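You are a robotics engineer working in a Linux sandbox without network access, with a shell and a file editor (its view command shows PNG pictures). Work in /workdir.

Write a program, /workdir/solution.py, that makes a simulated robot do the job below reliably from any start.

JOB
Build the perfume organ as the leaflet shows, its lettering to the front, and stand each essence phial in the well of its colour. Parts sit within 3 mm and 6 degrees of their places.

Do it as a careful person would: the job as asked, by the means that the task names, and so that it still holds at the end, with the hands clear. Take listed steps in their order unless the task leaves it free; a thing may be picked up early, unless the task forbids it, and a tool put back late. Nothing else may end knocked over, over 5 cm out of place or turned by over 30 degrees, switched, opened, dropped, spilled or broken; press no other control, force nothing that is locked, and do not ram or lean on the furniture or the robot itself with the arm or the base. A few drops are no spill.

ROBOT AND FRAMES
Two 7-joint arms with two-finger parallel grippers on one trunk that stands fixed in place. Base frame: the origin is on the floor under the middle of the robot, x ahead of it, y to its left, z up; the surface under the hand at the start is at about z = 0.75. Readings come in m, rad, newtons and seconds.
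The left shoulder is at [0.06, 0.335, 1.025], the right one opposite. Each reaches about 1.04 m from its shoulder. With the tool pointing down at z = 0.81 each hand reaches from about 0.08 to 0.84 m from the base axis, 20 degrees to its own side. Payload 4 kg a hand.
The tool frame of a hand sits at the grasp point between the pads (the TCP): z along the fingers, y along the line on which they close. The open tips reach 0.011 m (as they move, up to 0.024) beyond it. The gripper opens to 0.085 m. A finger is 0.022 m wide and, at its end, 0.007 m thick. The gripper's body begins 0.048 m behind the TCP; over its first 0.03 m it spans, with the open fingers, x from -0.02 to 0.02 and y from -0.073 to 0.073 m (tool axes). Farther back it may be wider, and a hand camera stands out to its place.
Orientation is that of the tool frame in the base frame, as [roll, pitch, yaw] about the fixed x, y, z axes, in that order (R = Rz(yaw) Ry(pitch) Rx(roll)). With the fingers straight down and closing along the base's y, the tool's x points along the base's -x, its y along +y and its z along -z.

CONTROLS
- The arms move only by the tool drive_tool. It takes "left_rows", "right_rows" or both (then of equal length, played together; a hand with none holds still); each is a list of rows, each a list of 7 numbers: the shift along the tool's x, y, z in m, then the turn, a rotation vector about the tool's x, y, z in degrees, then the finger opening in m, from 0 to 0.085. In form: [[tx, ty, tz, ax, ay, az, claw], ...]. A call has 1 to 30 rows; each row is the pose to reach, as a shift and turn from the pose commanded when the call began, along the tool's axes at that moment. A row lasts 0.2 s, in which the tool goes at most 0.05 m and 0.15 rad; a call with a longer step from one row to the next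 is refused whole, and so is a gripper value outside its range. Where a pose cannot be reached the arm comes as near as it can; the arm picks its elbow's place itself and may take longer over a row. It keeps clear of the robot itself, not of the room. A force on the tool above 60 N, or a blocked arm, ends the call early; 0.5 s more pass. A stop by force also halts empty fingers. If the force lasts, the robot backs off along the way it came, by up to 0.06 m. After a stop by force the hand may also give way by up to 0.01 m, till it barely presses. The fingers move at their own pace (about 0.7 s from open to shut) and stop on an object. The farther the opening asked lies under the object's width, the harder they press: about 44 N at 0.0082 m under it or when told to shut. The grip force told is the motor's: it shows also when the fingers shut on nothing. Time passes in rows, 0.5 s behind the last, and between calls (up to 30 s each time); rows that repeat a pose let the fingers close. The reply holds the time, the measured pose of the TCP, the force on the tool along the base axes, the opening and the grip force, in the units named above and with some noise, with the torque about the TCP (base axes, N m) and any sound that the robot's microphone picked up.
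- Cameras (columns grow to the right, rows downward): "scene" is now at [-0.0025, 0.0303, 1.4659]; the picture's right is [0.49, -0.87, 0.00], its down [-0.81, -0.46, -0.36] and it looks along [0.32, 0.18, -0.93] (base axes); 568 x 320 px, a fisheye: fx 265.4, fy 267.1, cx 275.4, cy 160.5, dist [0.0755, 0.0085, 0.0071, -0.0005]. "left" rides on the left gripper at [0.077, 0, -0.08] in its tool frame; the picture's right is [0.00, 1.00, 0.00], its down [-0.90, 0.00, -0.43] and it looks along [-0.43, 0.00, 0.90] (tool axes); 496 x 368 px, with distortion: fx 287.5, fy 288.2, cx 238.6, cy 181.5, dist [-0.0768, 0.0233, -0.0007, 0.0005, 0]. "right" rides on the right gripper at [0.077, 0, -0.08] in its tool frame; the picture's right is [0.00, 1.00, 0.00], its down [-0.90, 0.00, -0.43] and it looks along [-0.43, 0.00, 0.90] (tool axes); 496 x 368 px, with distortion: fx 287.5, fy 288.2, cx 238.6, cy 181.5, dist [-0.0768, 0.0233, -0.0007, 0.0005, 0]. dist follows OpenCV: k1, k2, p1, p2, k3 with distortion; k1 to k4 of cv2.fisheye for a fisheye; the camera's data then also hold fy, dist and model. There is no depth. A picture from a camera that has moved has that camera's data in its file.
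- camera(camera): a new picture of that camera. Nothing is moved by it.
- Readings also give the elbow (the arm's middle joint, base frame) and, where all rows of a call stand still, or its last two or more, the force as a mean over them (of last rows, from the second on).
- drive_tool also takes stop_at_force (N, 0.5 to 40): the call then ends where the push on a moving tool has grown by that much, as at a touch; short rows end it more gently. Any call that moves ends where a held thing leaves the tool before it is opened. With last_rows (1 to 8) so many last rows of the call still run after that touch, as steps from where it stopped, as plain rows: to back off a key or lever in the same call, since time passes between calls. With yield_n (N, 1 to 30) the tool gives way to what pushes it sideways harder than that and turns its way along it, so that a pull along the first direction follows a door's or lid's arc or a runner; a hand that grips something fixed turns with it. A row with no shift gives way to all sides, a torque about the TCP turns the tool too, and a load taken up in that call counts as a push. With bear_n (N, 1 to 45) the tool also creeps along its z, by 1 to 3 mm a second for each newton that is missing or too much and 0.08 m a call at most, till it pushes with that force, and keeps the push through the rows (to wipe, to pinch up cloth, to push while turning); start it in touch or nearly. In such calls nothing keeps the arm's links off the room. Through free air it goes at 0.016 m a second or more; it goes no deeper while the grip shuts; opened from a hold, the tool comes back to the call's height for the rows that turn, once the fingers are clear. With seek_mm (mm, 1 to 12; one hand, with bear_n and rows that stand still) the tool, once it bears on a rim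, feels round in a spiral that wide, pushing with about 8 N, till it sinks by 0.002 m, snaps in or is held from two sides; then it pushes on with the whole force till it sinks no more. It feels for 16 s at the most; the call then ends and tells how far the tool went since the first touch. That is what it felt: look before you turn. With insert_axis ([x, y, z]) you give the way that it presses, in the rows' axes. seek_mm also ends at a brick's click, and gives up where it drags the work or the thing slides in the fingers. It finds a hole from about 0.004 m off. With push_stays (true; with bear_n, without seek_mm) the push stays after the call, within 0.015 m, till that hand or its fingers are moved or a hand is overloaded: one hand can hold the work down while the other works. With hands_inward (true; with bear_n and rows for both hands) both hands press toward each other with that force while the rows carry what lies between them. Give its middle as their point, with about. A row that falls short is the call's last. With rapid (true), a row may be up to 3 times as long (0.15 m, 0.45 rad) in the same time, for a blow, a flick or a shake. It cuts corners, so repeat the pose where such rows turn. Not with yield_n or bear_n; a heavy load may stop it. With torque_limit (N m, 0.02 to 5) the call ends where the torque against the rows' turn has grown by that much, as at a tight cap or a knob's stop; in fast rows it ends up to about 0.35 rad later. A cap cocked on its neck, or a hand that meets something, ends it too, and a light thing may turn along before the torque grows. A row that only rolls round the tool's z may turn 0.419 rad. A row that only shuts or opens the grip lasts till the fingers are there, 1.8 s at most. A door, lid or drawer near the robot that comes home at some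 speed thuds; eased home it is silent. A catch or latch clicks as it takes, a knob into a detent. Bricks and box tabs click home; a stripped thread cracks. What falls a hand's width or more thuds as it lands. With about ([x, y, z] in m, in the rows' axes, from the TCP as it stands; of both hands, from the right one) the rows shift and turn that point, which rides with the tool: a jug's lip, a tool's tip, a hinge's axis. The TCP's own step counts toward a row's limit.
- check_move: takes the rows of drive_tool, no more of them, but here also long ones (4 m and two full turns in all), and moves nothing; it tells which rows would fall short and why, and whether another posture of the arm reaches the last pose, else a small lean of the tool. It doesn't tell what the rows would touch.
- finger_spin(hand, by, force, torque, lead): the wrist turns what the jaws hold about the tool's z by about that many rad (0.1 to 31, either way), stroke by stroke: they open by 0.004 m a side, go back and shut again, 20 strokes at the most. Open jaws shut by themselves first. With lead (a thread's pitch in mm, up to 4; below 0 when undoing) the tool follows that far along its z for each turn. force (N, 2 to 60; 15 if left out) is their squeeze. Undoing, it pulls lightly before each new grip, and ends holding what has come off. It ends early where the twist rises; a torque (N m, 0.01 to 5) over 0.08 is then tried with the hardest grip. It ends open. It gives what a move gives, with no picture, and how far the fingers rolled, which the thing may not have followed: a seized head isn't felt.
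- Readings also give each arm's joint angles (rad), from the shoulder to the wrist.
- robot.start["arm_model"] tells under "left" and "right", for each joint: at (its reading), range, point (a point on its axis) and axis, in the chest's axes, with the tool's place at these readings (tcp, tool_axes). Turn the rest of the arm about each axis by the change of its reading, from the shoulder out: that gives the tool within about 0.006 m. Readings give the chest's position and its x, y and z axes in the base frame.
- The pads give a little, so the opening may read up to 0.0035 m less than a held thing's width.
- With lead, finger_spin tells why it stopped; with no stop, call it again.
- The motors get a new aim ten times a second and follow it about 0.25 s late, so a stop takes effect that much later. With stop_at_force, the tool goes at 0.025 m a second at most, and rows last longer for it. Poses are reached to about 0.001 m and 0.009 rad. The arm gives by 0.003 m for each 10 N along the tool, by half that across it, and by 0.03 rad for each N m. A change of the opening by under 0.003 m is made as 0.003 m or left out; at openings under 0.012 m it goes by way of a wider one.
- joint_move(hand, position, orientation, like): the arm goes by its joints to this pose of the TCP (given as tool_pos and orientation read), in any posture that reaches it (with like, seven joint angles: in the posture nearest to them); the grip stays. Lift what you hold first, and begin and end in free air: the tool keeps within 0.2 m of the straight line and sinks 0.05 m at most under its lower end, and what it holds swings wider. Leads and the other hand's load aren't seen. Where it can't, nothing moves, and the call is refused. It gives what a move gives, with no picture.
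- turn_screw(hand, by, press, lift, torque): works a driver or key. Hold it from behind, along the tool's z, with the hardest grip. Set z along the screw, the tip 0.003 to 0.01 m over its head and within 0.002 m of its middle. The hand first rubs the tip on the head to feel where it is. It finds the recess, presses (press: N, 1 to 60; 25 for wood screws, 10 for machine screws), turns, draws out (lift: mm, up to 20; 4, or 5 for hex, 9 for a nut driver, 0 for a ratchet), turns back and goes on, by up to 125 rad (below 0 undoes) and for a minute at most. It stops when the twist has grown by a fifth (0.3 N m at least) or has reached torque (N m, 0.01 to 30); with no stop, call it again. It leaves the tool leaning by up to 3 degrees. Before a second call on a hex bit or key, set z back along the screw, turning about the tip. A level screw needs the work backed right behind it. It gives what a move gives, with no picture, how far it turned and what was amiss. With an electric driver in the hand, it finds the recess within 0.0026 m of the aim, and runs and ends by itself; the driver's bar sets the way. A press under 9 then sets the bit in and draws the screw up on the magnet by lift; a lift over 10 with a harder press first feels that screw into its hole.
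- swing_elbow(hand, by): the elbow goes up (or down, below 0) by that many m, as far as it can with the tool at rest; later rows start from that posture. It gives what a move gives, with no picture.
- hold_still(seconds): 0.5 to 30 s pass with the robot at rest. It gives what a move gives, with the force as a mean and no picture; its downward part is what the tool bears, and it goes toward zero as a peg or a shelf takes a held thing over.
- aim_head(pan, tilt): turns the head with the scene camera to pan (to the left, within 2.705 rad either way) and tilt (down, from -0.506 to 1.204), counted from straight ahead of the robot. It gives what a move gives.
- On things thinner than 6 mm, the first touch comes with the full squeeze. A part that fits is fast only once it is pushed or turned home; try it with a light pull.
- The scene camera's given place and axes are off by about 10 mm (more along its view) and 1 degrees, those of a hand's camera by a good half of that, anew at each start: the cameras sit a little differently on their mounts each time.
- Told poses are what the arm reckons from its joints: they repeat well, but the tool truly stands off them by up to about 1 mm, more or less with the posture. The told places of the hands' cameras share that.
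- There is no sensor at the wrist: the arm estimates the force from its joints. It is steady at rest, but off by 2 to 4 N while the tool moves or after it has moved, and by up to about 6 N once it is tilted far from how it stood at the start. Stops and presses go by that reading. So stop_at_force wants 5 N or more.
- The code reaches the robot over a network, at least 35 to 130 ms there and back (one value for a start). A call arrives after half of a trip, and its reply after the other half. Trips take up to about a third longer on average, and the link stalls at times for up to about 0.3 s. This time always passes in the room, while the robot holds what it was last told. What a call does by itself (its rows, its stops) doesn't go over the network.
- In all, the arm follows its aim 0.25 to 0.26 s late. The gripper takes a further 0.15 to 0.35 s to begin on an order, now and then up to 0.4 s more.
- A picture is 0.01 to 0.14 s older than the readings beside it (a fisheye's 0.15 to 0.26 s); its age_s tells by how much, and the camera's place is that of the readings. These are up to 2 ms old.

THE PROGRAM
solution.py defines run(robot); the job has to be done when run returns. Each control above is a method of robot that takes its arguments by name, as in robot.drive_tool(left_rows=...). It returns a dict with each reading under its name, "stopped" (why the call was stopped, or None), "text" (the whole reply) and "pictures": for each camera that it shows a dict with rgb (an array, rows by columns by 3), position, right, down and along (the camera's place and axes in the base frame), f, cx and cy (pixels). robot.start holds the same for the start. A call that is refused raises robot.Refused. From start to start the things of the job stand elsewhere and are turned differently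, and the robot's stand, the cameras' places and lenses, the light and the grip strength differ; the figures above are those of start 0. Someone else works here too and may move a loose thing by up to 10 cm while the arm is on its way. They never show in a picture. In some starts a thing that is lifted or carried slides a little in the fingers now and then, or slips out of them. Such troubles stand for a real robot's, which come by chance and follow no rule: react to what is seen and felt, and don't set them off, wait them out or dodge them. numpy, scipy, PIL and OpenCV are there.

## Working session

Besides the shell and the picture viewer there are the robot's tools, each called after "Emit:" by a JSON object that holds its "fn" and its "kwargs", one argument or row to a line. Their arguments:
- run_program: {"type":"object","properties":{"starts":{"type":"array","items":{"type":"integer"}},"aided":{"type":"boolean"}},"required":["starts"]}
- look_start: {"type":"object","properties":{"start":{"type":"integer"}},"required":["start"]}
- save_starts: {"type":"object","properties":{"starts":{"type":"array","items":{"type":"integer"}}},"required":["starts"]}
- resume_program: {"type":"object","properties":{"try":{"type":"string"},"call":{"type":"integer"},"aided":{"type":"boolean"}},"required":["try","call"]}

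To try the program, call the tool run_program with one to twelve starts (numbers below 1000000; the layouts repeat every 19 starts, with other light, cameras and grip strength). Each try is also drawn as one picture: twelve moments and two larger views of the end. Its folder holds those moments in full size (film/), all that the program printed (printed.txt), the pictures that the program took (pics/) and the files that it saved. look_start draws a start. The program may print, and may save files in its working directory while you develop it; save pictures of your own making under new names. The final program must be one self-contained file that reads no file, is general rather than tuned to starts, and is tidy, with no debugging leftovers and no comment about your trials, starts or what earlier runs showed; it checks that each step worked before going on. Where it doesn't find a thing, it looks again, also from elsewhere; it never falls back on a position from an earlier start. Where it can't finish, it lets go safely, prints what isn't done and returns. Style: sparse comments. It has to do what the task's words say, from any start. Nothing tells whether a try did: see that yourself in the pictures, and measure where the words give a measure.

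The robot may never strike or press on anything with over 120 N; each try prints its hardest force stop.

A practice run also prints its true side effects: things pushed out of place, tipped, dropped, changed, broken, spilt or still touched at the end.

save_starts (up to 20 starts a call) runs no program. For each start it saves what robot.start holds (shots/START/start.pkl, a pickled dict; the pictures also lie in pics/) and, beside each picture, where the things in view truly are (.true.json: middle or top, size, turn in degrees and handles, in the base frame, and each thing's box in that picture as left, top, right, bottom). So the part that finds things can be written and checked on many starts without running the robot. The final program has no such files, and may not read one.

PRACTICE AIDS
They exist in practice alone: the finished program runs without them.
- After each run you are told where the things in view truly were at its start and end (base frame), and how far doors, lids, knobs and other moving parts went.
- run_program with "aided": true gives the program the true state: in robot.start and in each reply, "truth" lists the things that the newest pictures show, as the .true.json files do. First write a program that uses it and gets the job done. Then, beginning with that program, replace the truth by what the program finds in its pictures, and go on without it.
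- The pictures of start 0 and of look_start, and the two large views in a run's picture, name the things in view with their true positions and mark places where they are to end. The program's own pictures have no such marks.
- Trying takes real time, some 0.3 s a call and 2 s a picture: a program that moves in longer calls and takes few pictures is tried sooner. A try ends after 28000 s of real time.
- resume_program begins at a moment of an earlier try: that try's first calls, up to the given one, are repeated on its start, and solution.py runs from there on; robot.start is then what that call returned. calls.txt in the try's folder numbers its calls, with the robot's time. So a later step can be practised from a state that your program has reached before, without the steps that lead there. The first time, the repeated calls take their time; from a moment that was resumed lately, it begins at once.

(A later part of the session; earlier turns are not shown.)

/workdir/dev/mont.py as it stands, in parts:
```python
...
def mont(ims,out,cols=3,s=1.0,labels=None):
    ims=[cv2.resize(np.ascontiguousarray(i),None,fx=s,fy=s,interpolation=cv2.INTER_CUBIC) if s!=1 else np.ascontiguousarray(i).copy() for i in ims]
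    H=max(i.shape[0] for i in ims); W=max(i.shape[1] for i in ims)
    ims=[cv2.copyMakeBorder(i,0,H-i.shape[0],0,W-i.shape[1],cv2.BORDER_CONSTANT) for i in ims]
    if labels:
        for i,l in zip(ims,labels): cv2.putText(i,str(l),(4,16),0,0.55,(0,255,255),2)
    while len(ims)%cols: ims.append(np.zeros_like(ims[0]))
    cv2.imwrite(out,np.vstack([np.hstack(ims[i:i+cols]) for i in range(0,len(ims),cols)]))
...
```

View /workdir/v/b.png

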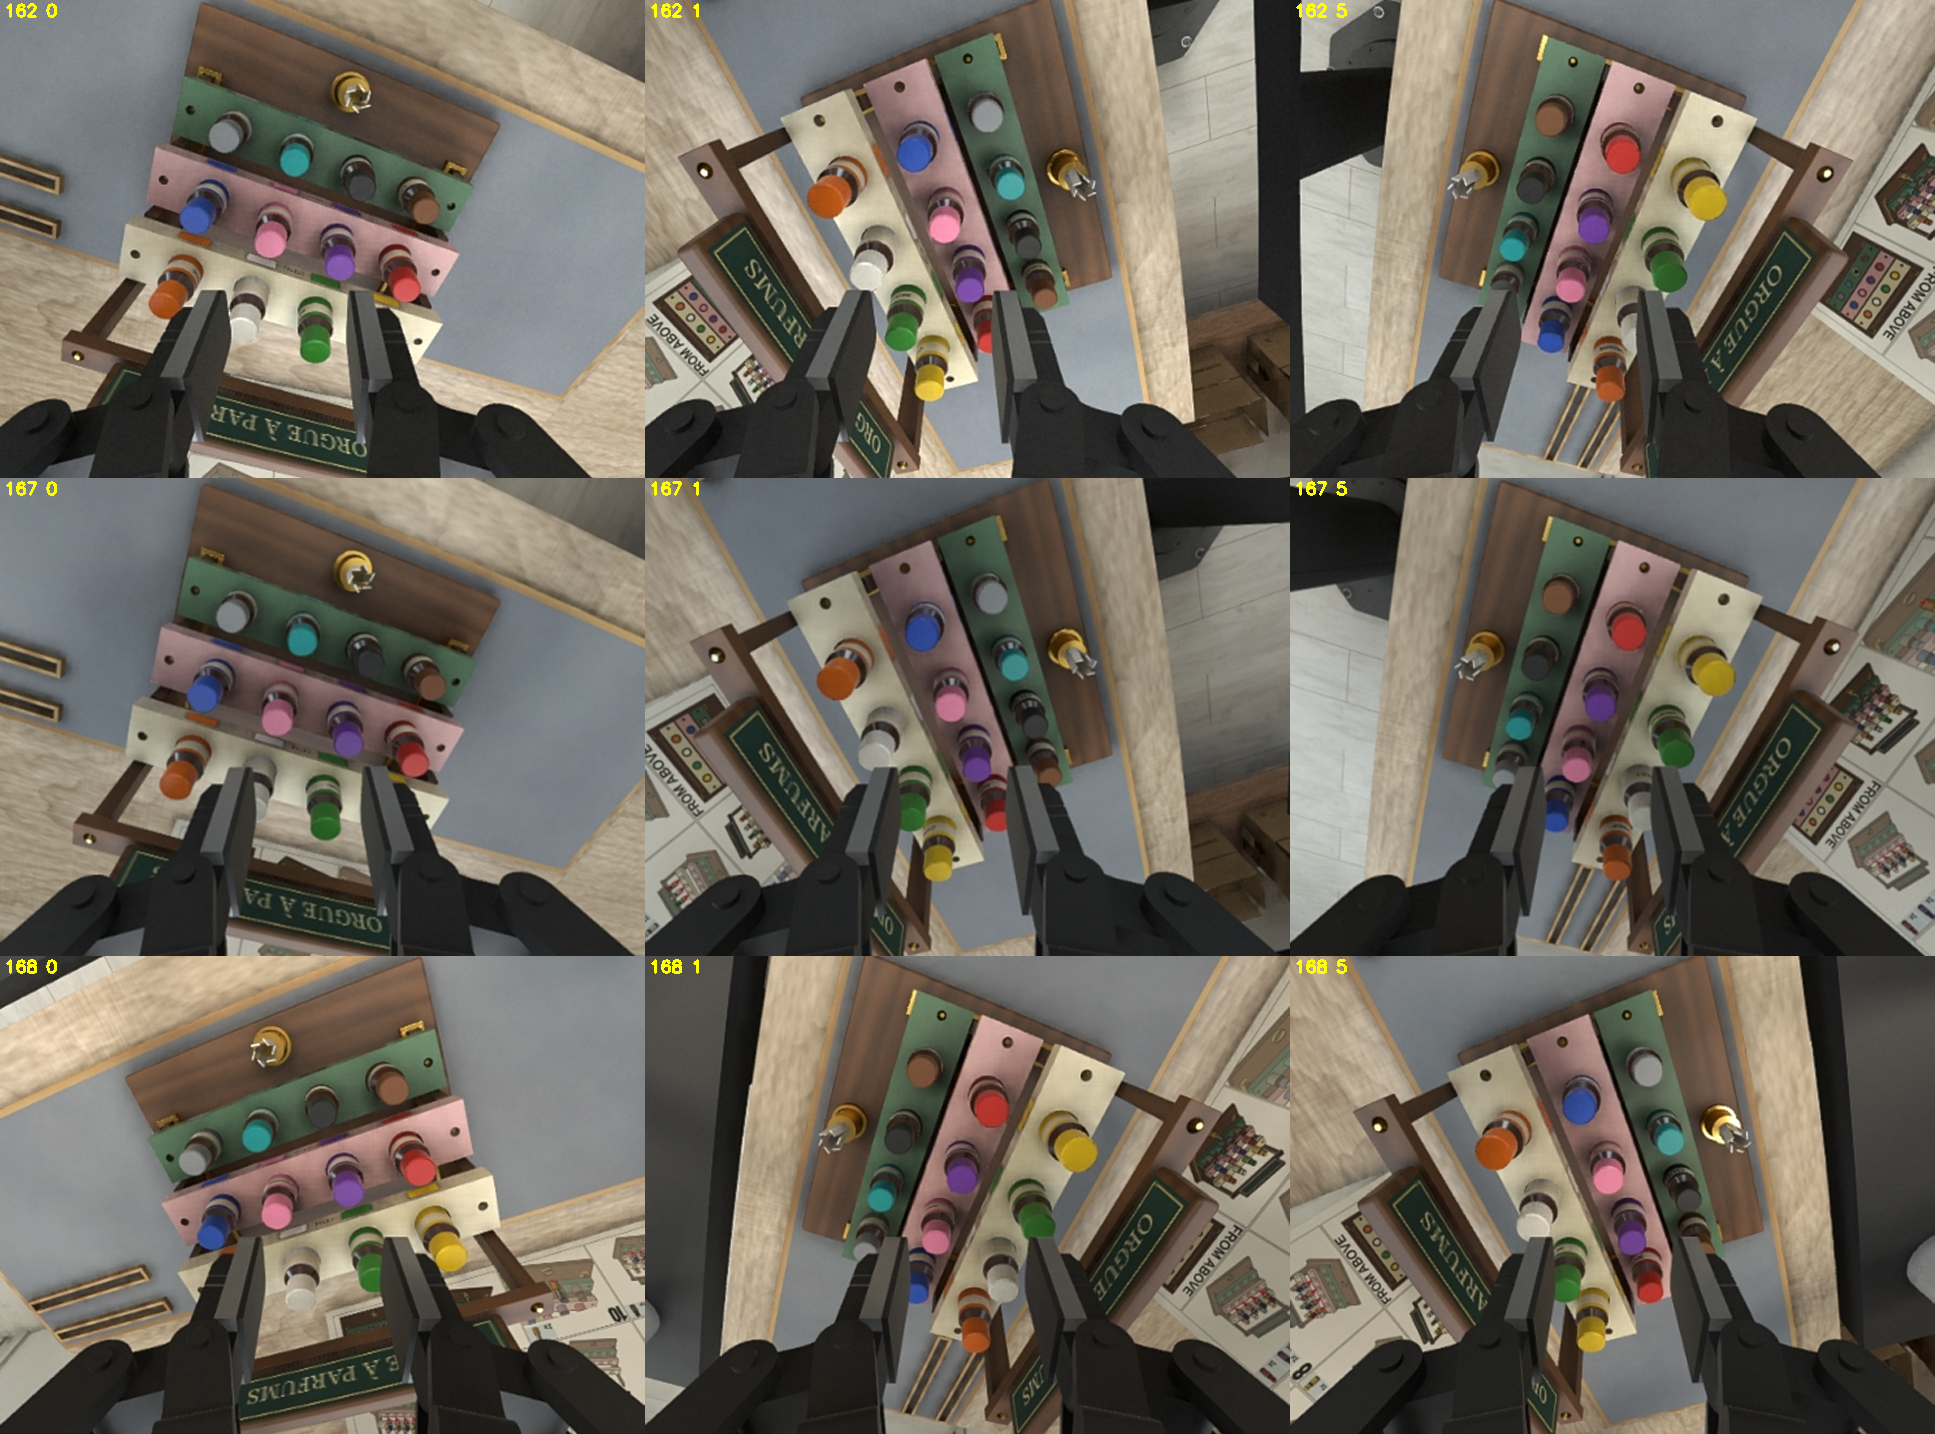

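```bash
cd /workdir; cp solution.py dev/final_v26.py; nohup bash -c 'for i in $(seq 1 400); do echo $(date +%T) $(free -m | awk "/Mem/{print \$3,\$7}") $(ps -eo rss --sort=-rss | sed -n 2p); sleep 5; done' > /tmp/mem.log 2>&1 &
sleep 6; cat /tmp/mem.log
```

```text
17:12:11 405 3579 28588
17:12:16 405 3579 28588
```

Emit:
{"fn": "run_program", "kwargs": {
  "starts": [174,175,176,177,178,179,180,7301,48212,250007,613450,987654],
  "aided": false
}}

```text
start 174: the program ran to its end; ended at 1002 s after 531 calls; force stops 0; side effects: none; picture: runs/053_start174/film.png
truly, at the start (base frame, m): organ base middle [0.574, 0.036, 0.77], turned -2.0 degrees; stepped cheek middle [0.619, -0.277, 0.845], turned 180.0 degrees; stepped cheek middle [0.671, -0.277, 0.845], turned 180.0 degrees; green tier middle [0.524, 0.331, 0.767], turned -90.0 degrees; brown essence phial middle [0.504, -0.331, 0.788], turned -69.0 degrees; black essence phial middle [0.446, -0.272, 0.788], turned -134.0 degrees; teal essence phial middle [0.563, -0.213, 0.788], turned -43.0 degrees; grey essence phial middle [0.505, -0.154, 0.788], turned -108.0 degrees; pink tier middle [0.6, 0.331, 0.767], turned -90.0 degrees; red essence phial middle [0.447, -0.154, 0.788], turned -160.0 degrees; purple essence phial middle [0.562, -0.331, 0.788], turned -17.0 degrees; pink essence phial middle [0.505, -0.213, 0.788], turned -95.0 degrees; blue essence phial middle [0.446, -0.331, 0.788], turned -121.0 degrees; cream tier middle [0.448, 0.331, 0.767], turned -90.0 degrees; yellow essence phial middle [0.578, -0.288, 0.788], turned -81.0 degrees; green essence phial middle [0.504, -0.272, 0.788], turned -82.0 degrees
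truly, at the end (base frame, m): organ base middle [0.574, 0.036, 0.77], turned -2.0 degrees; stepped cheek middle [0.464, 0.062, 0.859], turned -2.0 degrees; stepped cheek middle [0.687, 0.053, 0.859], turned -2.0 degrees; green tier middle [0.573, 0.0, 0.801], turned -2.0 degrees; brown essence phial middle [0.499, 0.003, 0.826], turned 169.0 degrees; black essence phial middle [0.549, 0.0, 0.826], turned 105.0 degrees; teal essence phial middle [0.599, -0.001, 0.826], turned 164.0 degrees; grey essence phial middle [0.649, -0.003, 0.826], turned 109.0 degrees; pink tier middle [0.575, 0.048, 0.833], turned -2.0 degrees; red essence phial middle [0.5, 0.05, 0.858], turned 150.0 degrees; purple essence phial middle [0.55, 0.049, 0.858], turned -140.0 degrees; pink essence phial middle [0.601, 0.047, 0.858], turned 133.0 degrees; blue essence phial middle [0.65, 0.045, 0.858], turned 116.0 degrees; cream tier middle [0.577, 0.096, 0.865], turned -2.0 degrees; yellow essence phial middle [0.503, 0.098, 0.89], turned 127.0 degrees; green essence phial middle [0.552, 0.097, 0.89], turned 158.0 degrees
the cream tier slipped out of the fingers
The perfume organ is built and filled.

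start 175: the program ran to its end; ended at 1226 s after 625 calls; force stops 0; side effects: none; picture: runs/053_start175/film.png
truly, at the start (base frame, m): organ base middle [0.371, 0.049, 0.77], turned -88.0 degrees; stepped cheek middle [0.47, -0.265, 0.845], turned -178.0 degrees; stepped cheek middle [0.522, -0.263, 0.845], turned -178.0 degrees; green tier middle [0.351, 0.339, 0.767], turned -88.0 degrees; brown essence phial middle [0.357, -0.323, 0.788], turned -67.0 degrees; black essence phial middle [0.297, -0.266, 0.788], turned -132.0 degrees; teal essence phial middle [0.411, -0.203, 0.788], turned -41.0 degrees; grey essence phial middle [0.351, -0.146, 0.788], turned -106.0 degrees; pink tier middle [0.427, 0.342, 0.767], turned -88.0 degrees; red essence phial middle [0.293, -0.149, 0.788], turned -158.0 degrees; purple essence phial middle [0.415, -0.321, 0.788], turned -15.0 degrees; pink essence phial middle [0.353, -0.205, 0.788], turned -93.0 degrees; blue essence phial middle [0.299, -0.325, 0.788], turned -119.0 degrees; cream tier middle [0.275, 0.336, 0.767], turned -88.0 degrees; yellow essence phial middle [0.427, -0.25, 0.788], turned 33.0 degrees; green essence phial middle [0.355, -0.264, 0.788], turned -80.0 degrees
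truly, at the end (base frame, m): organ base middle [0.371, 0.049, 0.77], turned -88.0 degrees; stepped cheek middle [0.396, -0.061, 0.859], turned -88.0 degrees; stepped cheek middle [0.388, 0.162, 0.859], turned -88.0 degrees; green tier middle [0.336, 0.048, 0.801], turned -88.0 degrees; brown essence phial middle [0.333, 0.123, 0.826], turned 85.0 degrees; black essence phial middle [0.335, 0.073, 0.826], turned 21.0 degrees; teal essence phial middle [0.337, 0.024, 0.826], turned 116.0 degrees; grey essence phial middle [0.338, -0.027, 0.826], turned 107.0 degrees; pink tier middle [0.383, 0.05, 0.833], turned -88.0 degrees; red essence phial middle [0.381, 0.125, 0.858], turned 50.0 degrees; purple essence phial middle [0.382, 0.075, 0.858], turned 137.0 degrees; pink essence phial middle [0.384, 0.025, 0.858], turned 59.0 degrees; blue essence phial middle [0.385, -0.026, 0.858], turned 44.0 degrees; cream tier middle [0.431, 0.051, 0.865], turned -88.0 degrees; yellow essence phial middle [0.428, 0.127, 0.89], turned 131.0 degrees; green essence phial middle [0.43, 0.075, 0.89], turned 71.0 degrees
the cream tier slipped out of the fingers
the cream tier slipped out of the fingers
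the fingers meet something at the crest
The perfume organ is built and filled.

start 176: the program ran to its end; ended at 944 s after 492 calls; force stops 0; side effects: none; picture: runs/053_start176/film.png
truly, at the start (base frame, m): organ base middle [0.488, 0.1, 0.77], turned -90.0 degrees; stepped cheek middle [0.576, -0.218, 0.845], turned -180.0 degrees; stepped cheek middle [0.628, -0.218, 0.845], turned -180.0 degrees; green tier middle [0.479, 0.39, 0.767], turned -90.0 degrees; brown essence phial middle [0.461, -0.272, 0.788], turned -69.0 degrees; black essence phial middle [0.393, -0.203, 0.788], turned -111.0 degrees; teal essence phial middle [0.519, -0.154, 0.788], turned -43.0 degrees; grey essence phial middle [0.461, -0.095, 0.788], turned -108.0 degrees; pink tier middle [0.555, 0.39, 0.767], turned -90.0 degrees; red essence phial middle [0.403, -0.095, 0.788], turned -160.0 degrees; purple essence phial middle [0.519, -0.272, 0.788], turned -17.0 degrees; pink essence phial middle [0.461, -0.154, 0.788], turned -95.0 degrees; blue essence phial middle [0.403, -0.272, 0.788], turned -121.0 degrees; cream tier middle [0.403, 0.39, 0.767], turned -90.0 degrees; yellow essence phial middle [0.519, -0.213, 0.788], turned -30.0 degrees; green essence phial middle [0.461, -0.213, 0.788], turned -82.0 degrees
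truly, at the end (base frame, m): organ base middle [0.488, 0.1, 0.77], turned -90.0 degrees; stepped cheek middle [0.509, 0.213, 0.859], turned -90.0 degrees; stepped cheek middle [0.509, -0.011, 0.859], turned -90.0 degrees; green tier middle [0.452, 0.101, 0.801], turned -90.0 degrees; brown essence phial middle [0.452, 0.176, 0.826], turned 82.0 degrees; black essence phial middle [0.452, 0.126, 0.826], turned 19.0 degrees; teal essence phial middle [0.452, 0.075, 0.826], turned 88.0 degrees; grey essence phial middle [0.452, 0.025, 0.826], turned 113.0 degrees; pink tier middle [0.5, 0.101, 0.833], turned -90.0 degrees; red essence phial middle [0.5, 0.176, 0.858], turned 62.0 degrees; purple essence phial middle [0.499, 0.127, 0.858], turned 127.0 degrees; pink essence phial middle [0.499, 0.076, 0.858], turned 54.0 degrees; blue essence phial middle [0.499, 0.026, 0.858], turned 29.0 degrees; cream tier middle [0.548, 0.1, 0.865], turned -90.0 degrees; yellow essence phial middle [0.548, 0.175, 0.89], turned 61.0 degrees; green essence phial middle [0.548, 0.125, 0.89], turned 13.0 degrees
The perfume organ is built and filled.

start 177: the program ran to its end; ended at 924 s after 519 calls; force stops 0; side effects: none; picture: runs/053_start177/film.png
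truly, at the start (base frame, m): organ base middle [0.467, 0.02, 0.77], turned -176.0 degrees; stepped cheek middle [0.576, -0.318, 0.845], turned -180.0 degrees; stepped cheek middle [0.628, -0.318, 0.845], turned -180.0 degrees; green tier middle [0.48, 0.325, 0.767], turned -95.0 degrees; brown essence phial middle [0.461, -0.372, 0.788], turned -69.0 degrees; black essence phial middle [0.392, -0.297, 0.788], turned -2.0 degrees; teal essence phial middle [0.519, -0.254, 0.788], turned -43.0 degrees; grey essence phial middle [0.461, -0.195, 0.788], turned -108.0 degrees; pink tier middle [0.555, 0.29, 0.767], turned -90.0 degrees; red essence phial middle [0.403, -0.195, 0.788], turned -160.0 degrees; purple essence phial middle [0.519, -0.372, 0.788], turned -17.0 degrees; pink essence phial middle [0.461, -0.254, 0.788], turned -95.0 degrees; blue essence phial middle [0.406, -0.39, 0.788], turned 65.0 degrees; cream tier middle [0.403, 0.29, 0.767], turned -90.0 degrees; yellow essence phial middle [0.519, -0.313, 0.788], turned -30.0 degrees; green essence phial middle [0.461, -0.313, 0.788], turned -82.0 degrees
truly, at the end (base frame, m): organ base middle [0.467, 0.02, 0.77], turned -176.0 degrees; stepped cheek middle [0.357, -0.009, 0.859], turned -176.0 degrees; stepped cheek middle [0.58, 0.006, 0.859], turned -176.0 degrees; green tier middle [0.465, 0.055, 0.801], turned -176.0 degrees; brown essence phial middle [0.541, 0.061, 0.826], turned -5.0 degrees; black essence phial middle [0.49, 0.058, 0.826], turned 59.0 degrees; teal essence phial middle [0.441, 0.054, 0.826], turned 3.0 degrees; grey essence phial middle [0.391, 0.05, 0.826], turned -49.0 degrees; pink tier middle [0.468, 0.007, 0.833], turned -176.0 degrees; red essence phial middle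 [0.543, 0.013, 0.858], turned -109.0 degrees; purple essence phial middle [0.493, 0.01, 0.858], turned 47.0 degrees; pink essence phial middle [0.442, 0.006, 0.858], turned -31.0 degrees; blue essence phial middle [0.393, 0.003, 0.858], turned 129.0 degrees; cream tier middle [0.472, -0.041, 0.865], turned -176.0 degrees; yellow essence phial middle [0.547, -0.036, 0.89], turned 34.0 degrees; green essence phial middle [0.496, -0.039, 0.89], turned -14.0 degrees
the crest slipped out of the fingers
the strip pot needs a look from all sides
The perfume organ is built and filled.

start 178: the program ran to its end; ended at 962 s after 525 calls; force stops 0; side effects: none; picture: runs/053_start178/film.png
truly, at the start (base frame, m): organ base middle [0.488, 0.1, 0.77], turned -90.0 degrees; stepped cheek middle [0.576, -0.218, 0.845], turned -180.0 degrees; stepped cheek middle [0.628, -0.218, 0.845], turned -180.0 degrees; green tier middle [0.479, 0.39, 0.767], turned -90.0 degrees; brown essence phial middle [0.456, -0.288, 0.788], turned 96.0 degrees; black essence phial middle [0.403, -0.213, 0.788], turned -134.0 degrees; teal essence phial middle [0.519, -0.154, 0.788], turned -43.0 degrees; grey essence phial middle [0.461, -0.095, 0.788], turned -108.0 degrees; pink tier middle [0.555, 0.39, 0.767], turned -90.0 degrees; red essence phial middle [0.403, -0.095, 0.788], turned -160.0 degrees; purple essence phial middle [0.519, -0.272, 0.788], turned -17.0 degrees; pink essence phial middle [0.458, -0.17, 0.788], turned 177.0 degrees; blue essence phial middle [0.403, -0.272, 0.788], turned -121.0 degrees; cream tier middle [0.37, 0.399, 0.767], turned -99.0 degrees; yellow essence phial middle [0.519, -0.213, 0.788], turned -30.0 degrees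; green essence phial middle [0.461, -0.213, 0.788], turned -82.0 degrees
truly, at the end (base frame, m): organ base middle [0.488, 0.1, 0.77], turned -90.0 degrees; stepped cheek middle [0.509, -0.012, 0.859], turned -90.0 degrees; stepped cheek middle [0.509, 0.213, 0.859], turned -90.0 degrees; green tier middle [0.452, 0.1, 0.801], turned -90.0 degrees; brown essence phial middle [0.453, 0.174, 0.826], turned -114.0 degrees; black essence phial middle [0.452, 0.126, 0.826], turned 15.0 degrees; teal essence phial middle [0.452, 0.076, 0.826], turned 107.0 degrees; grey essence phial middle [0.452, 0.025, 0.826], turned 23.0 degrees; pink tier middle [0.5, 0.1, 0.833], turned -90.0 degrees; red essence phial middle [0.5, 0.175, 0.858], turned 75.0 degrees; purple essence phial middle [0.5, 0.125, 0.858], turned 134.0 degrees; pink essence phial middle [0.5, 0.075, 0.858], turned -34.0 degrees; blue essence phial middle [0.5, 0.025, 0.858], turned 30.0 degrees; cream tier middle [0.548, 0.1, 0.865], turned -90.0 degrees; yellow essence phial middle [0.547, 0.174, 0.89], turned 59.0 degrees; green essence phial middle [0.548, 0.125, 0.89], turned 35.0 degrees
the crest slipped out of the fingers
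The perfume organ is built and filled.

start 179: the program ran to its end; ended at 909 s after 493 calls; force stops 0; side effects: none; picture: runs/053_start179/film.png
truly, at the start (base frame, m): organ base middle [0.488, 0.1, 0.77], turned -90.0 degrees; stepped cheek middle [0.576, -0.218, 0.845], turned -180.0 degrees; stepped cheek middle [0.628, -0.218, 0.845], turned -180.0 degrees; green tier middle [0.494, 0.395, 0.767], turned -90.0 degrees; brown essence phial middle [0.464, -0.289, 0.788], turned -139.0 degrees; black essence phial middle [0.403, -0.213, 0.788], turned -134.0 degrees; teal essence phial middle [0.519, -0.154, 0.788], turned -43.0 degrees; grey essence phial middle [0.461, -0.095, 0.788], turned -108.0 degrees; pink tier middle [0.555, 0.39, 0.767], turned -90.0 degrees; red essence phial middle [0.403, -0.095, 0.788], turned -160.0 degrees; purple essence phial middle [0.519, -0.272, 0.788], turned -17.0 degrees; pink essence phial middle [0.461, -0.154, 0.788], turned -95.0 degrees; blue essence phial middle [0.403, -0.272, 0.788], turned -121.0 degrees; cream tier middle [0.403, 0.39, 0.767], turned -90.0 degrees; yellow essence phial middle [0.519, -0.213, 0.788], turned -30.0 degrees; green essence phial middle [0.461, -0.213, 0.788], turned -82.0 degrees
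truly, at the end (base frame, m): organ base middle [0.488, 0.1, 0.77], turned -90.0 degrees; stepped cheek middle [0.509, -0.011, 0.859], turned -90.0 degrees; stepped cheek middle [0.509, 0.212, 0.859], turned -90.0 degrees; green tier middle [0.452, 0.1, 0.801], turned -90.0 degrees; brown essence phial middle [0.452, 0.176, 0.826], turned 11.0 degrees; black essence phial middle [0.451, 0.125, 0.826], turned 19.0 degrees; teal essence phial middle [0.452, 0.075, 0.826], turned 88.0 degrees; grey essence phial middle [0.451, 0.025, 0.826], turned 121.0 degrees; pink tier middle [0.5, 0.1, 0.833], turned -90.0 degrees; red essence phial middle [0.5, 0.175, 0.858], turned 49.0 degrees; purple essence phial middle [0.499, 0.125, 0.858], turned 132.0 degrees; pink essence phial middle [0.5, 0.075, 0.858], turned 51.0 degrees; blue essence phial middle [0.5, 0.025, 0.858], turned 34.0 degrees; cream tier middle [0.548, 0.1, 0.865], turned -90.0 degrees; yellow essence phial middle [0.547, 0.175, 0.89], turned 62.0 degrees; green essence phial middle [0.547, 0.126, 0.89], turned 16.0 degrees
The perfume organ is built and filled.

start 180: the program ran to its end; ended at 967 s after 529 calls; force stops 0; side effects: none; picture: runs/053_start180/film.png
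truly, at the start (base frame, m): organ base middle [0.442, -0.001, 0.77], turned -90.0 degrees; stepped cheek middle [0.531, -0.318, 0.845], turned -180.0 degrees; stepped cheek middle [0.583, -0.318, 0.845], turned -180.0 degrees; green tier middle [0.433, 0.289, 0.767], turned -90.0 degrees; brown essence phial middle [0.416, -0.373, 0.788], turned -69.0 degrees; black essence phial middle [0.358, -0.314, 0.788], turned -134.0 degrees; teal essence phial middle [0.474, -0.254, 0.788], turned -43.0 degrees; grey essence phial middle [0.416, -0.196, 0.788], turned -108.0 degrees; pink tier middle [0.509, 0.29, 0.767], turned -90.0 degrees; red essence phial middle [0.358, -0.196, 0.788], turned -160.0 degrees; purple essence phial middle [0.474, -0.372, 0.788], turned -17.0 degrees; pink essence phial middle [0.416, -0.255, 0.788], turned -95.0 degrees; blue essence phial middle [0.342, -0.36, 0.788], turned -167.0 degrees; cream tier middle [0.347, 0.308, 0.767], turned -90.0 degrees; yellow essence phial middle [0.474, -0.313, 0.788], turned -30.0 degrees; green essence phial middle [0.416, -0.314, 0.788], turned -82.0 degrees
truly, at the end (base frame, m): organ base middle [0.443, 0.0, 0.77], turned -90.0 degrees; stepped cheek middle [0.463, 0.111, 0.859], turned -90.0 degrees; stepped cheek middle [0.463, -0.113, 0.859], turned -90.0 degrees; green tier middle [0.406, -0.001, 0.801], turned -90.0 degrees; brown essence phial middle [0.406, 0.075, 0.826], turned 82.0 degrees; black essence phial middle [0.406, 0.024, 0.826], turned 15.0 degrees; teal essence phial middle [0.406, -0.026, 0.826], turned 83.0 degrees; grey essence phial middle [0.406, -0.076, 0.826], turned 36.0 degrees; pink tier middle [0.454, -0.001, 0.833], turned -90.0 degrees; red essence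 phial middle [0.454, 0.074, 0.858], turned -9.0 degrees; purple essence phial middle [0.453, 0.024, 0.858], turned 134.0 degrees; pink essence phial middle [0.453, -0.026, 0.858], turned 55.0 degrees; blue essence phial middle [0.454, -0.076, 0.858], turned -16.0 degrees; cream tier middle [0.502, -0.001, 0.865], turned -90.0 degrees; yellow essence phial middle [0.502, 0.074, 0.89], turned 107.0 degrees; green essence phial middle [0.501, 0.024, 0.89], turned 73.0 degrees
the strip pot slipped out of the fingers
The perfume organ is built and filled.

start 7301: the program ran to its end; ended at 978 s after 509 calls; force stops 0; side effects: none; picture: runs/053_start7301/film.png
truly, at the start (base frame, m): organ base middle [0.488, 0.1, 0.77], turned -90.0 degrees; stepped cheek middle [0.576, -0.218, 0.845], turned -180.0 degrees; stepped cheek middle [0.628, -0.218, 0.845], turned -180.0 degrees; green tier middle [0.479, 0.39, 0.767], turned -90.0 degrees; brown essence phial middle [0.461, -0.272, 0.788], turned -69.0 degrees; black essence phial middle [0.393, -0.203, 0.788], turned -111.0 degrees; teal essence phial middle [0.519, -0.154, 0.788], turned -43.0 degrees; grey essence phial middle [0.461, -0.095, 0.788], turned -108.0 degrees; pink tier middle [0.555, 0.39, 0.767], turned -90.0 degrees; red essence phial middle [0.403, -0.095, 0.788], turned -160.0 degrees; purple essence phial middle [0.519, -0.272, 0.788], turned -17.0 degrees; pink essence phial middle [0.461, -0.154, 0.788], turned -95.0 degrees; blue essence phial middle [0.403, -0.272, 0.788], turned -121.0 degrees; cream tier middle [0.403, 0.39, 0.767], turned -90.0 degrees; yellow essence phial middle [0.519, -0.213, 0.788], turned -30.0 degrees; green essence phial middle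 [0.461, -0.213, 0.788], turned -82.0 degrees
truly, at the end (base frame, m): organ base middle [0.488, 0.1, 0.77], turned -90.0 degrees; stepped cheek middle [0.509, -0.012, 0.859], turned -90.0 degrees; stepped cheek middle [0.509, 0.212, 0.859], turned -90.0 degrees; green tier middle [0.453, 0.1, 0.801], turned -90.0 degrees; brown essence phial middle [0.453, 0.176, 0.826], turned 81.0 degrees; black essence phial middle [0.452, 0.125, 0.826], turned 42.0 degrees; teal essence phial middle [0.452, 0.075, 0.826], turned 85.0 degrees; grey essence phial middle [0.453, 0.025, 0.826], turned 36.0 degrees; pink tier middle [0.5, 0.1, 0.833], turned -90.0 degrees; red essence phial middle [0.5, 0.175, 0.858], turned 53.0 degrees; purple essence phial middle [0.5, 0.125, 0.858], turned 134.0 degrees; pink essence phial middle [0.5, 0.075, 0.858], turned 50.0 degrees; blue essence phial middle [0.5, 0.025, 0.858], turned 31.0 degrees; cream tier middle [0.548, 0.1, 0.865], turned -90.0 degrees; yellow essence phial middle [0.549, 0.176, 0.89], turned 68.0 degrees; green essence phial middle [0.548, 0.125, 0.89], turned 14.0 degrees
the cream tier is not where it was
The perfume organ is built and filled.

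start 48212: the program ran to its end; ended at 1004 s after 539 calls; force stops 0; side effects: none; picture: runs/053_start48212/film.png
truly, at the start (base frame, m): organ base middle [0.442, 0.0, 0.77], turned -90.0 degrees; stepped cheek middle [0.531, -0.318, 0.845], turned -180.0 degrees; stepped cheek middle [0.583, -0.318, 0.845], turned -180.0 degrees; green tier middle [0.433, 0.29, 0.767], turned -90.0 degrees; brown essence phial middle [0.416, -0.372, 0.788], turned -69.0 degrees; black essence phial middle [0.358, -0.313, 0.788], turned -134.0 degrees; teal essence phial middle [0.474, -0.254, 0.788], turned -43.0 degrees; grey essence phial middle [0.416, -0.195, 0.788], turned -108.0 degrees; pink tier middle [0.509, 0.29, 0.767], turned -90.0 degrees; red essence phial middle [0.358, -0.195, 0.788], turned -160.0 degrees; purple essence phial middle [0.474, -0.372, 0.788], turned -17.0 degrees; pink essence phial middle [0.416, -0.254, 0.788], turned -95.0 degrees; blue essence phial middle [0.342, -0.36, 0.788], turned -167.0 degrees; cream tier middle [0.347, 0.308, 0.767], turned -90.0 degrees; yellow essence phial middle [0.474, -0.313, 0.788], turned -30.0 degrees; green essence phial middle [0.416, -0.313, 0.788], turned -82.0 degrees
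truly, at the end (base frame, m): organ base middle [0.443, 0.0, 0.77], turned -90.0 degrees; stepped cheek middle [0.464, 0.112, 0.859], turned -90.0 degrees; stepped cheek middle [0.464, -0.112, 0.859], turned -90.0 degrees; green tier middle [0.407, -0.001, 0.801], turned -90.0 degrees; brown essence phial middle [0.407, 0.074, 0.826], turned -69.0 degrees; black essence phial middle [0.407, 0.024, 0.826], turned -165.0 degrees; teal essence phial middle [0.407, -0.026, 0.826], turned 85.0 degrees; grey essence phial middle [0.406, -0.076, 0.826], turned 32.0 degrees; pink tier middle [0.454, -0.001, 0.833], turned -90.0 degrees; red essence phial middle [0.455, 0.075, 0.858], turned -16.0 degrees; purple essence phial middle [0.454, 0.024, 0.858], turned -137.0 degrees; pink essence phial middle [0.455, -0.026, 0.858], turned 55.0 degrees; blue essence phial middle [0.454, -0.077, 0.858], turned -17.0 degrees; cream tier middle [0.503, -0.001, 0.865], turned -90.0 degrees; yellow essence phial middle [0.503, 0.074, 0.89], turned 121.0 degrees; green essence phial middle [0.503, 0.025, 0.89], turned 67.0 degrees
the purple phial slipped out of the fingers
The perfume organ is built and filled.

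start 250007: the program ran to its end; ended at 945 s after 508 calls; force stops 0; side effects: none; picture: runs/053_start250007/film.png
truly, at the start (base frame, m): organ base middle [0.488, 0.1, 0.77], turned -90.0 degrees; stepped cheek middle [0.576, -0.218, 0.845], turned -180.0 degrees; stepped cheek middle [0.628, -0.218, 0.845], turned -180.0 degrees; green tier middle [0.479, 0.39, 0.767], turned -90.0 degrees; brown essence phial middle [0.461, -0.272, 0.788], turned -69.0 degrees; black essence phial middle [0.393, -0.203, 0.788], turned -111.0 degrees; teal essence phial middle [0.519, -0.154, 0.788], turned -43.0 degrees; grey essence phial middle [0.461, -0.095, 0.788], turned -108.0 degrees; pink tier middle [0.555, 0.39, 0.767], turned -90.0 degrees; red essence phial middle [0.403, -0.095, 0.788], turned -160.0 degrees; purple essence phial middle [0.519, -0.272, 0.788], turned -17.0 degrees; pink essence phial middle [0.461, -0.154, 0.788], turned -95.0 degrees; blue essence phial middle [0.403, -0.272, 0.788], turned -121.0 degrees; cream tier middle [0.403, 0.39, 0.767], turned -90.0 degrees; yellow essence phial middle [0.519, -0.213, 0.788], turned -30.0 degrees; green essence phial middle [0.461, -0.213, 0.788], turned -82.0 degrees
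truly, at the end (base frame, m): organ base middle [0.488, 0.1, 0.77], turned -90.0 degrees; stepped cheek middle [0.509, -0.012, 0.859], turned -90.0 degrees; stepped cheek middle [0.509, 0.212, 0.859], turned -90.0 degrees; green tier middle [0.453, 0.1, 0.801], turned -90.0 degrees; brown essence phial middle [0.453, 0.175, 0.826], turned 81.0 degrees; black essence phial middle [0.452, 0.126, 0.826], turned 39.0 degrees; teal essence phial middle [0.453, 0.076, 0.826], turned 84.0 degrees; grey essence phial middle [0.453, 0.025, 0.826], turned 105.0 degrees; pink tier middle [0.501, 0.1, 0.833], turned -90.0 degrees; red essence phial middle [0.5, 0.175, 0.858], turned 53.0 degrees; purple essence phial middle [0.501, 0.126, 0.858], turned 131.0 degrees; pink essence phial middle [0.501, 0.075, 0.858], turned 53.0 degrees; blue essence phial middle [0.501, 0.024, 0.858], turned 30.0 degrees; cream tier middle [0.549, 0.1, 0.865], turned -90.0 degrees; yellow essence phial middle [0.548, 0.175, 0.89], turned 61.0 degrees; green essence phial middle [0.549, 0.125, 0.89], turned 13.0 degrees
The perfume organ is built and filled.

start 613450: the program ran to its end; ended at 950 s after 507 calls; force stops 0; side effects: none; picture: runs/053_start613450/film.png
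truly, at the start (base frame, m): organ base middle [0.388, 0.05, 0.77], turned -90.0 degrees; stepped cheek middle [0.476, -0.268, 0.845], turned -180.0 degrees; stepped cheek middle [0.528, -0.268, 0.845], turned -180.0 degrees; green tier middle [0.379, 0.34, 0.767], turned -90.0 degrees; brown essence phial middle [0.361, -0.322, 0.788], turned -69.0 degrees; black essence phial middle [0.303, -0.263, 0.788], turned -134.0 degrees; teal essence phial middle [0.419, -0.204, 0.788], turned -43.0 degrees; grey essence phial middle [0.361, -0.145, 0.788], turned -108.0 degrees; pink tier middle [0.455, 0.34, 0.767], turned -90.0 degrees; red essence phial middle [0.303, -0.145, 0.788], turned -160.0 degrees; purple essence phial middle [0.419, -0.322, 0.788], turned -17.0 degrees; pink essence phial middle [0.361, -0.217, 0.788], turned 102.0 degrees; blue essence phial middle [0.303, -0.322, 0.788], turned -121.0 degrees; cream tier middle [0.303, 0.34, 0.767], turned -90.0 degrees; yellow essence phial middle [0.419, -0.263, 0.788], turned -30.0 degrees; green essence phial middle [0.361, -0.263, 0.788], turned -82.0 degrees
truly, at the end (base frame, m): organ base middle [0.388, 0.05, 0.77], turned -90.0 degrees; stepped cheek middle [0.41, -0.062, 0.859], turned -90.0 degrees; stepped cheek middle [0.409, 0.163, 0.859], turned -90.0 degrees; green tier middle [0.353, 0.05, 0.801], turned -90.0 degrees; brown essence phial middle [0.353, 0.125, 0.826], turned 81.0 degrees; black essence phial middle [0.353, 0.075, 0.826], turned 17.0 degrees; teal essence phial middle [0.352, 0.025, 0.826], turned 110.0 degrees; grey essence phial middle [0.352, -0.026, 0.826], turned 103.0 degrees; pink tier middle [0.4, 0.05, 0.833], turned -90.0 degrees; red essence phial middle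 [0.4, 0.125, 0.858], turned 72.0 degrees; purple essence phial middle [0.401, 0.076, 0.858], turned 133.0 degrees; pink essence phial middle [0.399, 0.025, 0.858], turned -107.0 degrees; blue essence phial middle [0.4, -0.024, 0.858], turned 29.0 degrees; cream tier middle [0.448, 0.05, 0.865], turned -90.0 degrees; yellow essence phial middle [0.448, 0.125, 0.89], turned 120.0 degrees; green essence phial middle [0.449, 0.075, 0.89], turned 38.0 degrees
The perfume organ is built and filled.

start 987654: the program ran to its end; ended at 962 s after 519 calls; force stops 0; side effects: none; picture: runs/053_start987654/film.png
truly, at the start (base frame, m): organ base middle [0.538, 0.05, 0.77], turned -90.0 degrees; stepped cheek middle [0.626, -0.268, 0.845], turned -180.0 degrees; stepped cheek middle [0.678, -0.268, 0.845], turned -180.0 degrees; green tier middle [0.529, 0.34, 0.767], turned -90.0 degrees; brown essence phial middle [0.511, -0.322, 0.788], turned -69.0 degrees; black essence phial middle [0.453, -0.263, 0.788], turned -134.0 degrees; teal essence phial middle [0.569, -0.204, 0.788], turned -43.0 degrees; grey essence phial middle [0.511, -0.145, 0.788], turned -108.0 degrees; pink tier middle [0.605, 0.34, 0.767], turned -90.0 degrees; red essence phial middle [0.453, -0.145, 0.788], turned -160.0 degrees; purple essence phial middle [0.569, -0.322, 0.788], turned -17.0 degrees; pink essence phial middle [0.511, -0.204, 0.788], turned -95.0 degrees; blue essence phial middle [0.453, -0.322, 0.788], turned -121.0 degrees; cream tier middle [0.453, 0.34, 0.767], turned -90.0 degrees; yellow essence phial middle [0.569, -0.263, 0.788], turned -30.0 degrees; green essence phial middle [0.504, -0.277, 0.788], turned 171.0 degrees
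truly, at the end (base frame, m): organ base middle [0.538, 0.05, 0.77], turned -90.0 degrees; stepped cheek middle [0.559, 0.162, 0.859], turned -90.0 degrees; stepped cheek middle [0.56, -0.062, 0.859], turned -90.0 degrees; green tier middle [0.503, 0.05, 0.801], turned -90.0 degrees; brown essence phial middle [0.502, 0.125, 0.826], turned 81.0 degrees; black essence phial middle [0.503, 0.075, 0.826], turned 19.0 degrees; teal essence phial middle [0.503, 0.026, 0.826], turned 112.0 degrees; grey essence phial middle [0.503, -0.026, 0.826], turned 21.0 degrees; pink tier middle [0.55, 0.05, 0.833], turned -90.0 degrees; red essence phial middle [0.549, 0.124, 0.858], turned 60.0 degrees; purple essence phial middle [0.55, 0.075, 0.858], turned 133.0 degrees; pink essence phial middle [0.55, 0.024, 0.858], turned 55.0 degrees; blue essence phial middle [0.551, -0.025, 0.858], turned 30.0 degrees; cream tier middle [0.599, 0.05, 0.865], turned -90.0 degrees; yellow essence phial middle [0.599, 0.126, 0.89], turned 30.0 degrees; green essence phial middle [0.598, 0.076, 0.89], turned -130.0 degrees
the green tier is not where it was
The perfume organ is built and filled.
```

View /workdir/v/a.png

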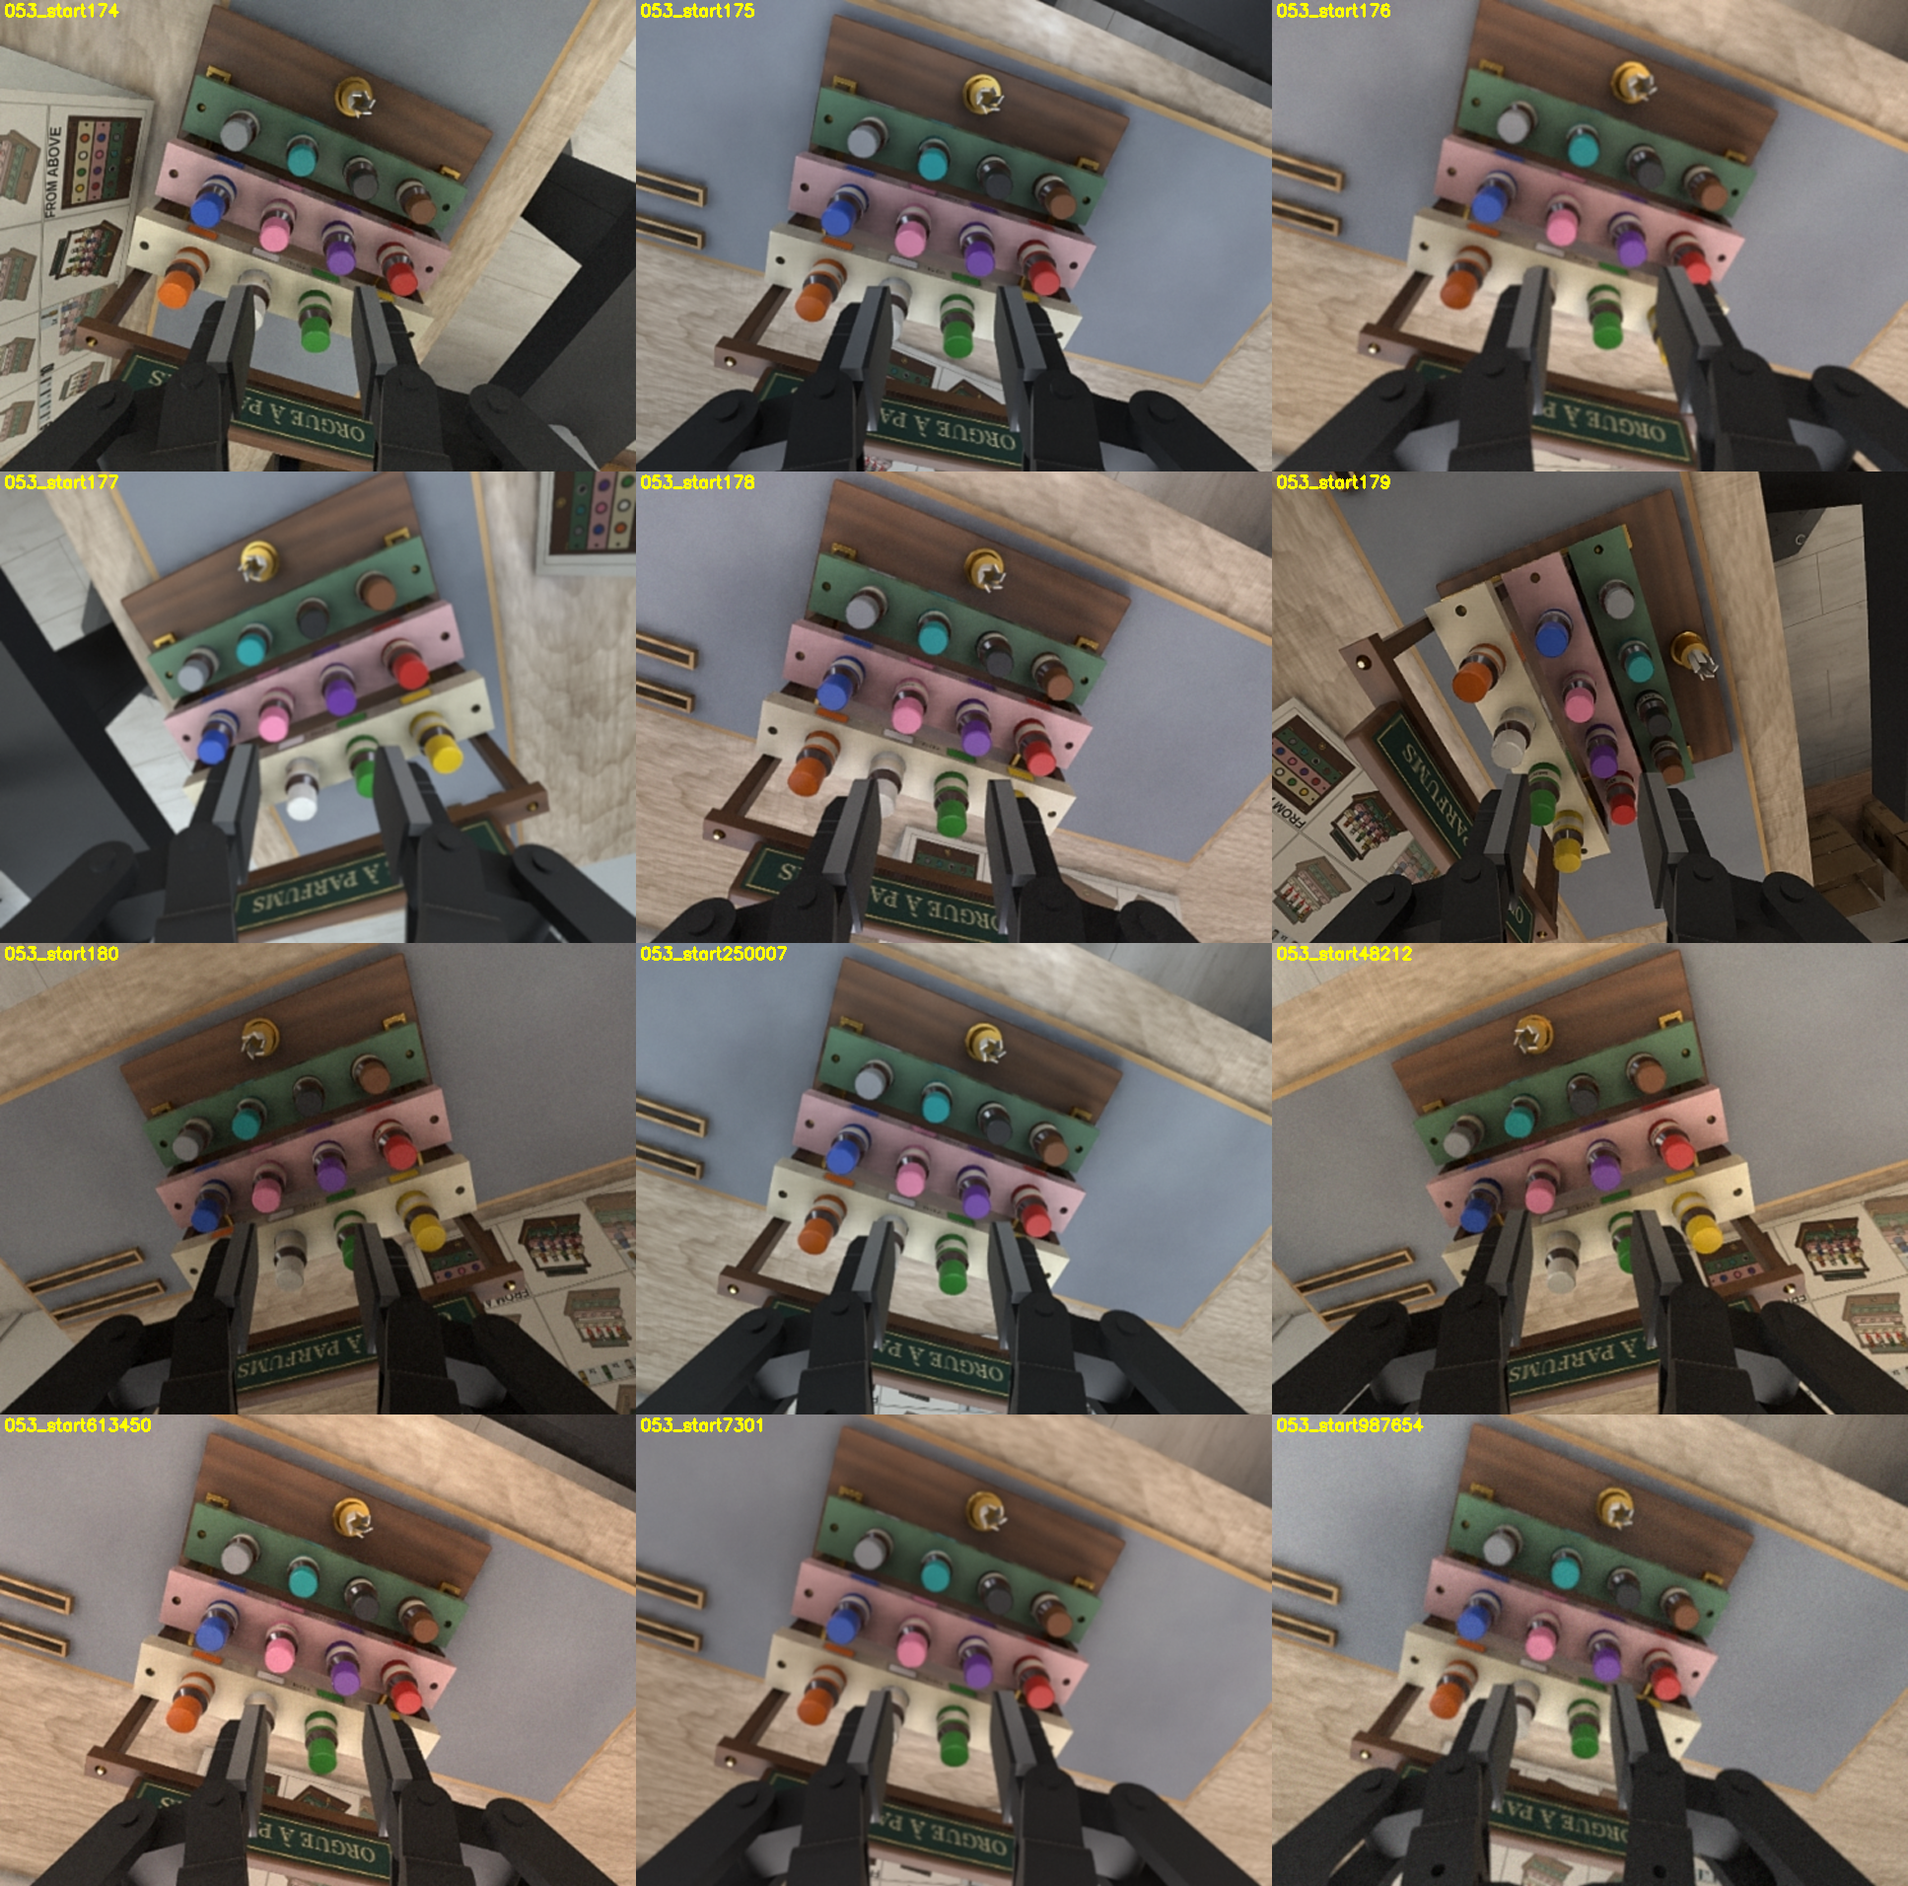

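```bash
cd /workdir; cat runs/05[23]*/printed.txt | sort | uniq -c | sort -rn; echo tries with slips: $(grep -l slipped runs/05[23]*/printed.txt | wc -l); cmp solution.py runs/053_start174/solution.py && cmp solution.py runs/052_start162/solution.py && echo same file; python3 - <<'E'
import cv2,glob,re,os,sys
sys.path.insert(0,'dev'); from mont import mont
def pics(d): return sorted(glob.glob(d+'/pics/*.png'),key=lambda f:int(re.findall(r'\d+',os.path.basename(f))[0]))
ims=[];lab=[]
for d in sorted(glob.glob('runs/05[23]*')):
    ims.append(cv2.resize(cv2.imread(pics(d)[-5]),None,fx=.62,fy=.62,interpolation=cv2.INTER_AREA)); lab.append(d.split('start')[1])
mont(ims,'v/a.png',6,labels=lab)
fs=pics('runs/053_start175')[3:]; sel=list(range(56,116,3))
mont([cv2.resize(cv2.imread(fs[i]),None,fx=.62,fy=.62,interpolation=cv2.INTER_AREA) for i in sel],'v/b.png',5,labels=[str(i) for i in sel])
E
```

```text
     24 The perfume organ is built and filled.
      3 the strip pot slipped out of the fingers
      3 the green tier is not where it was
      3 the crest slipped out of the fingers
      3 the cream tier slipped out of the fingers
      2 the strip pot needs a look from all sides
      1 the purple phial slipped out of the fingers
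      1 the fingers meet something at the crest
      1 the crest needs a look from all sides
      1 the cream tier is not where it was
tries with slips: 8
same file
```

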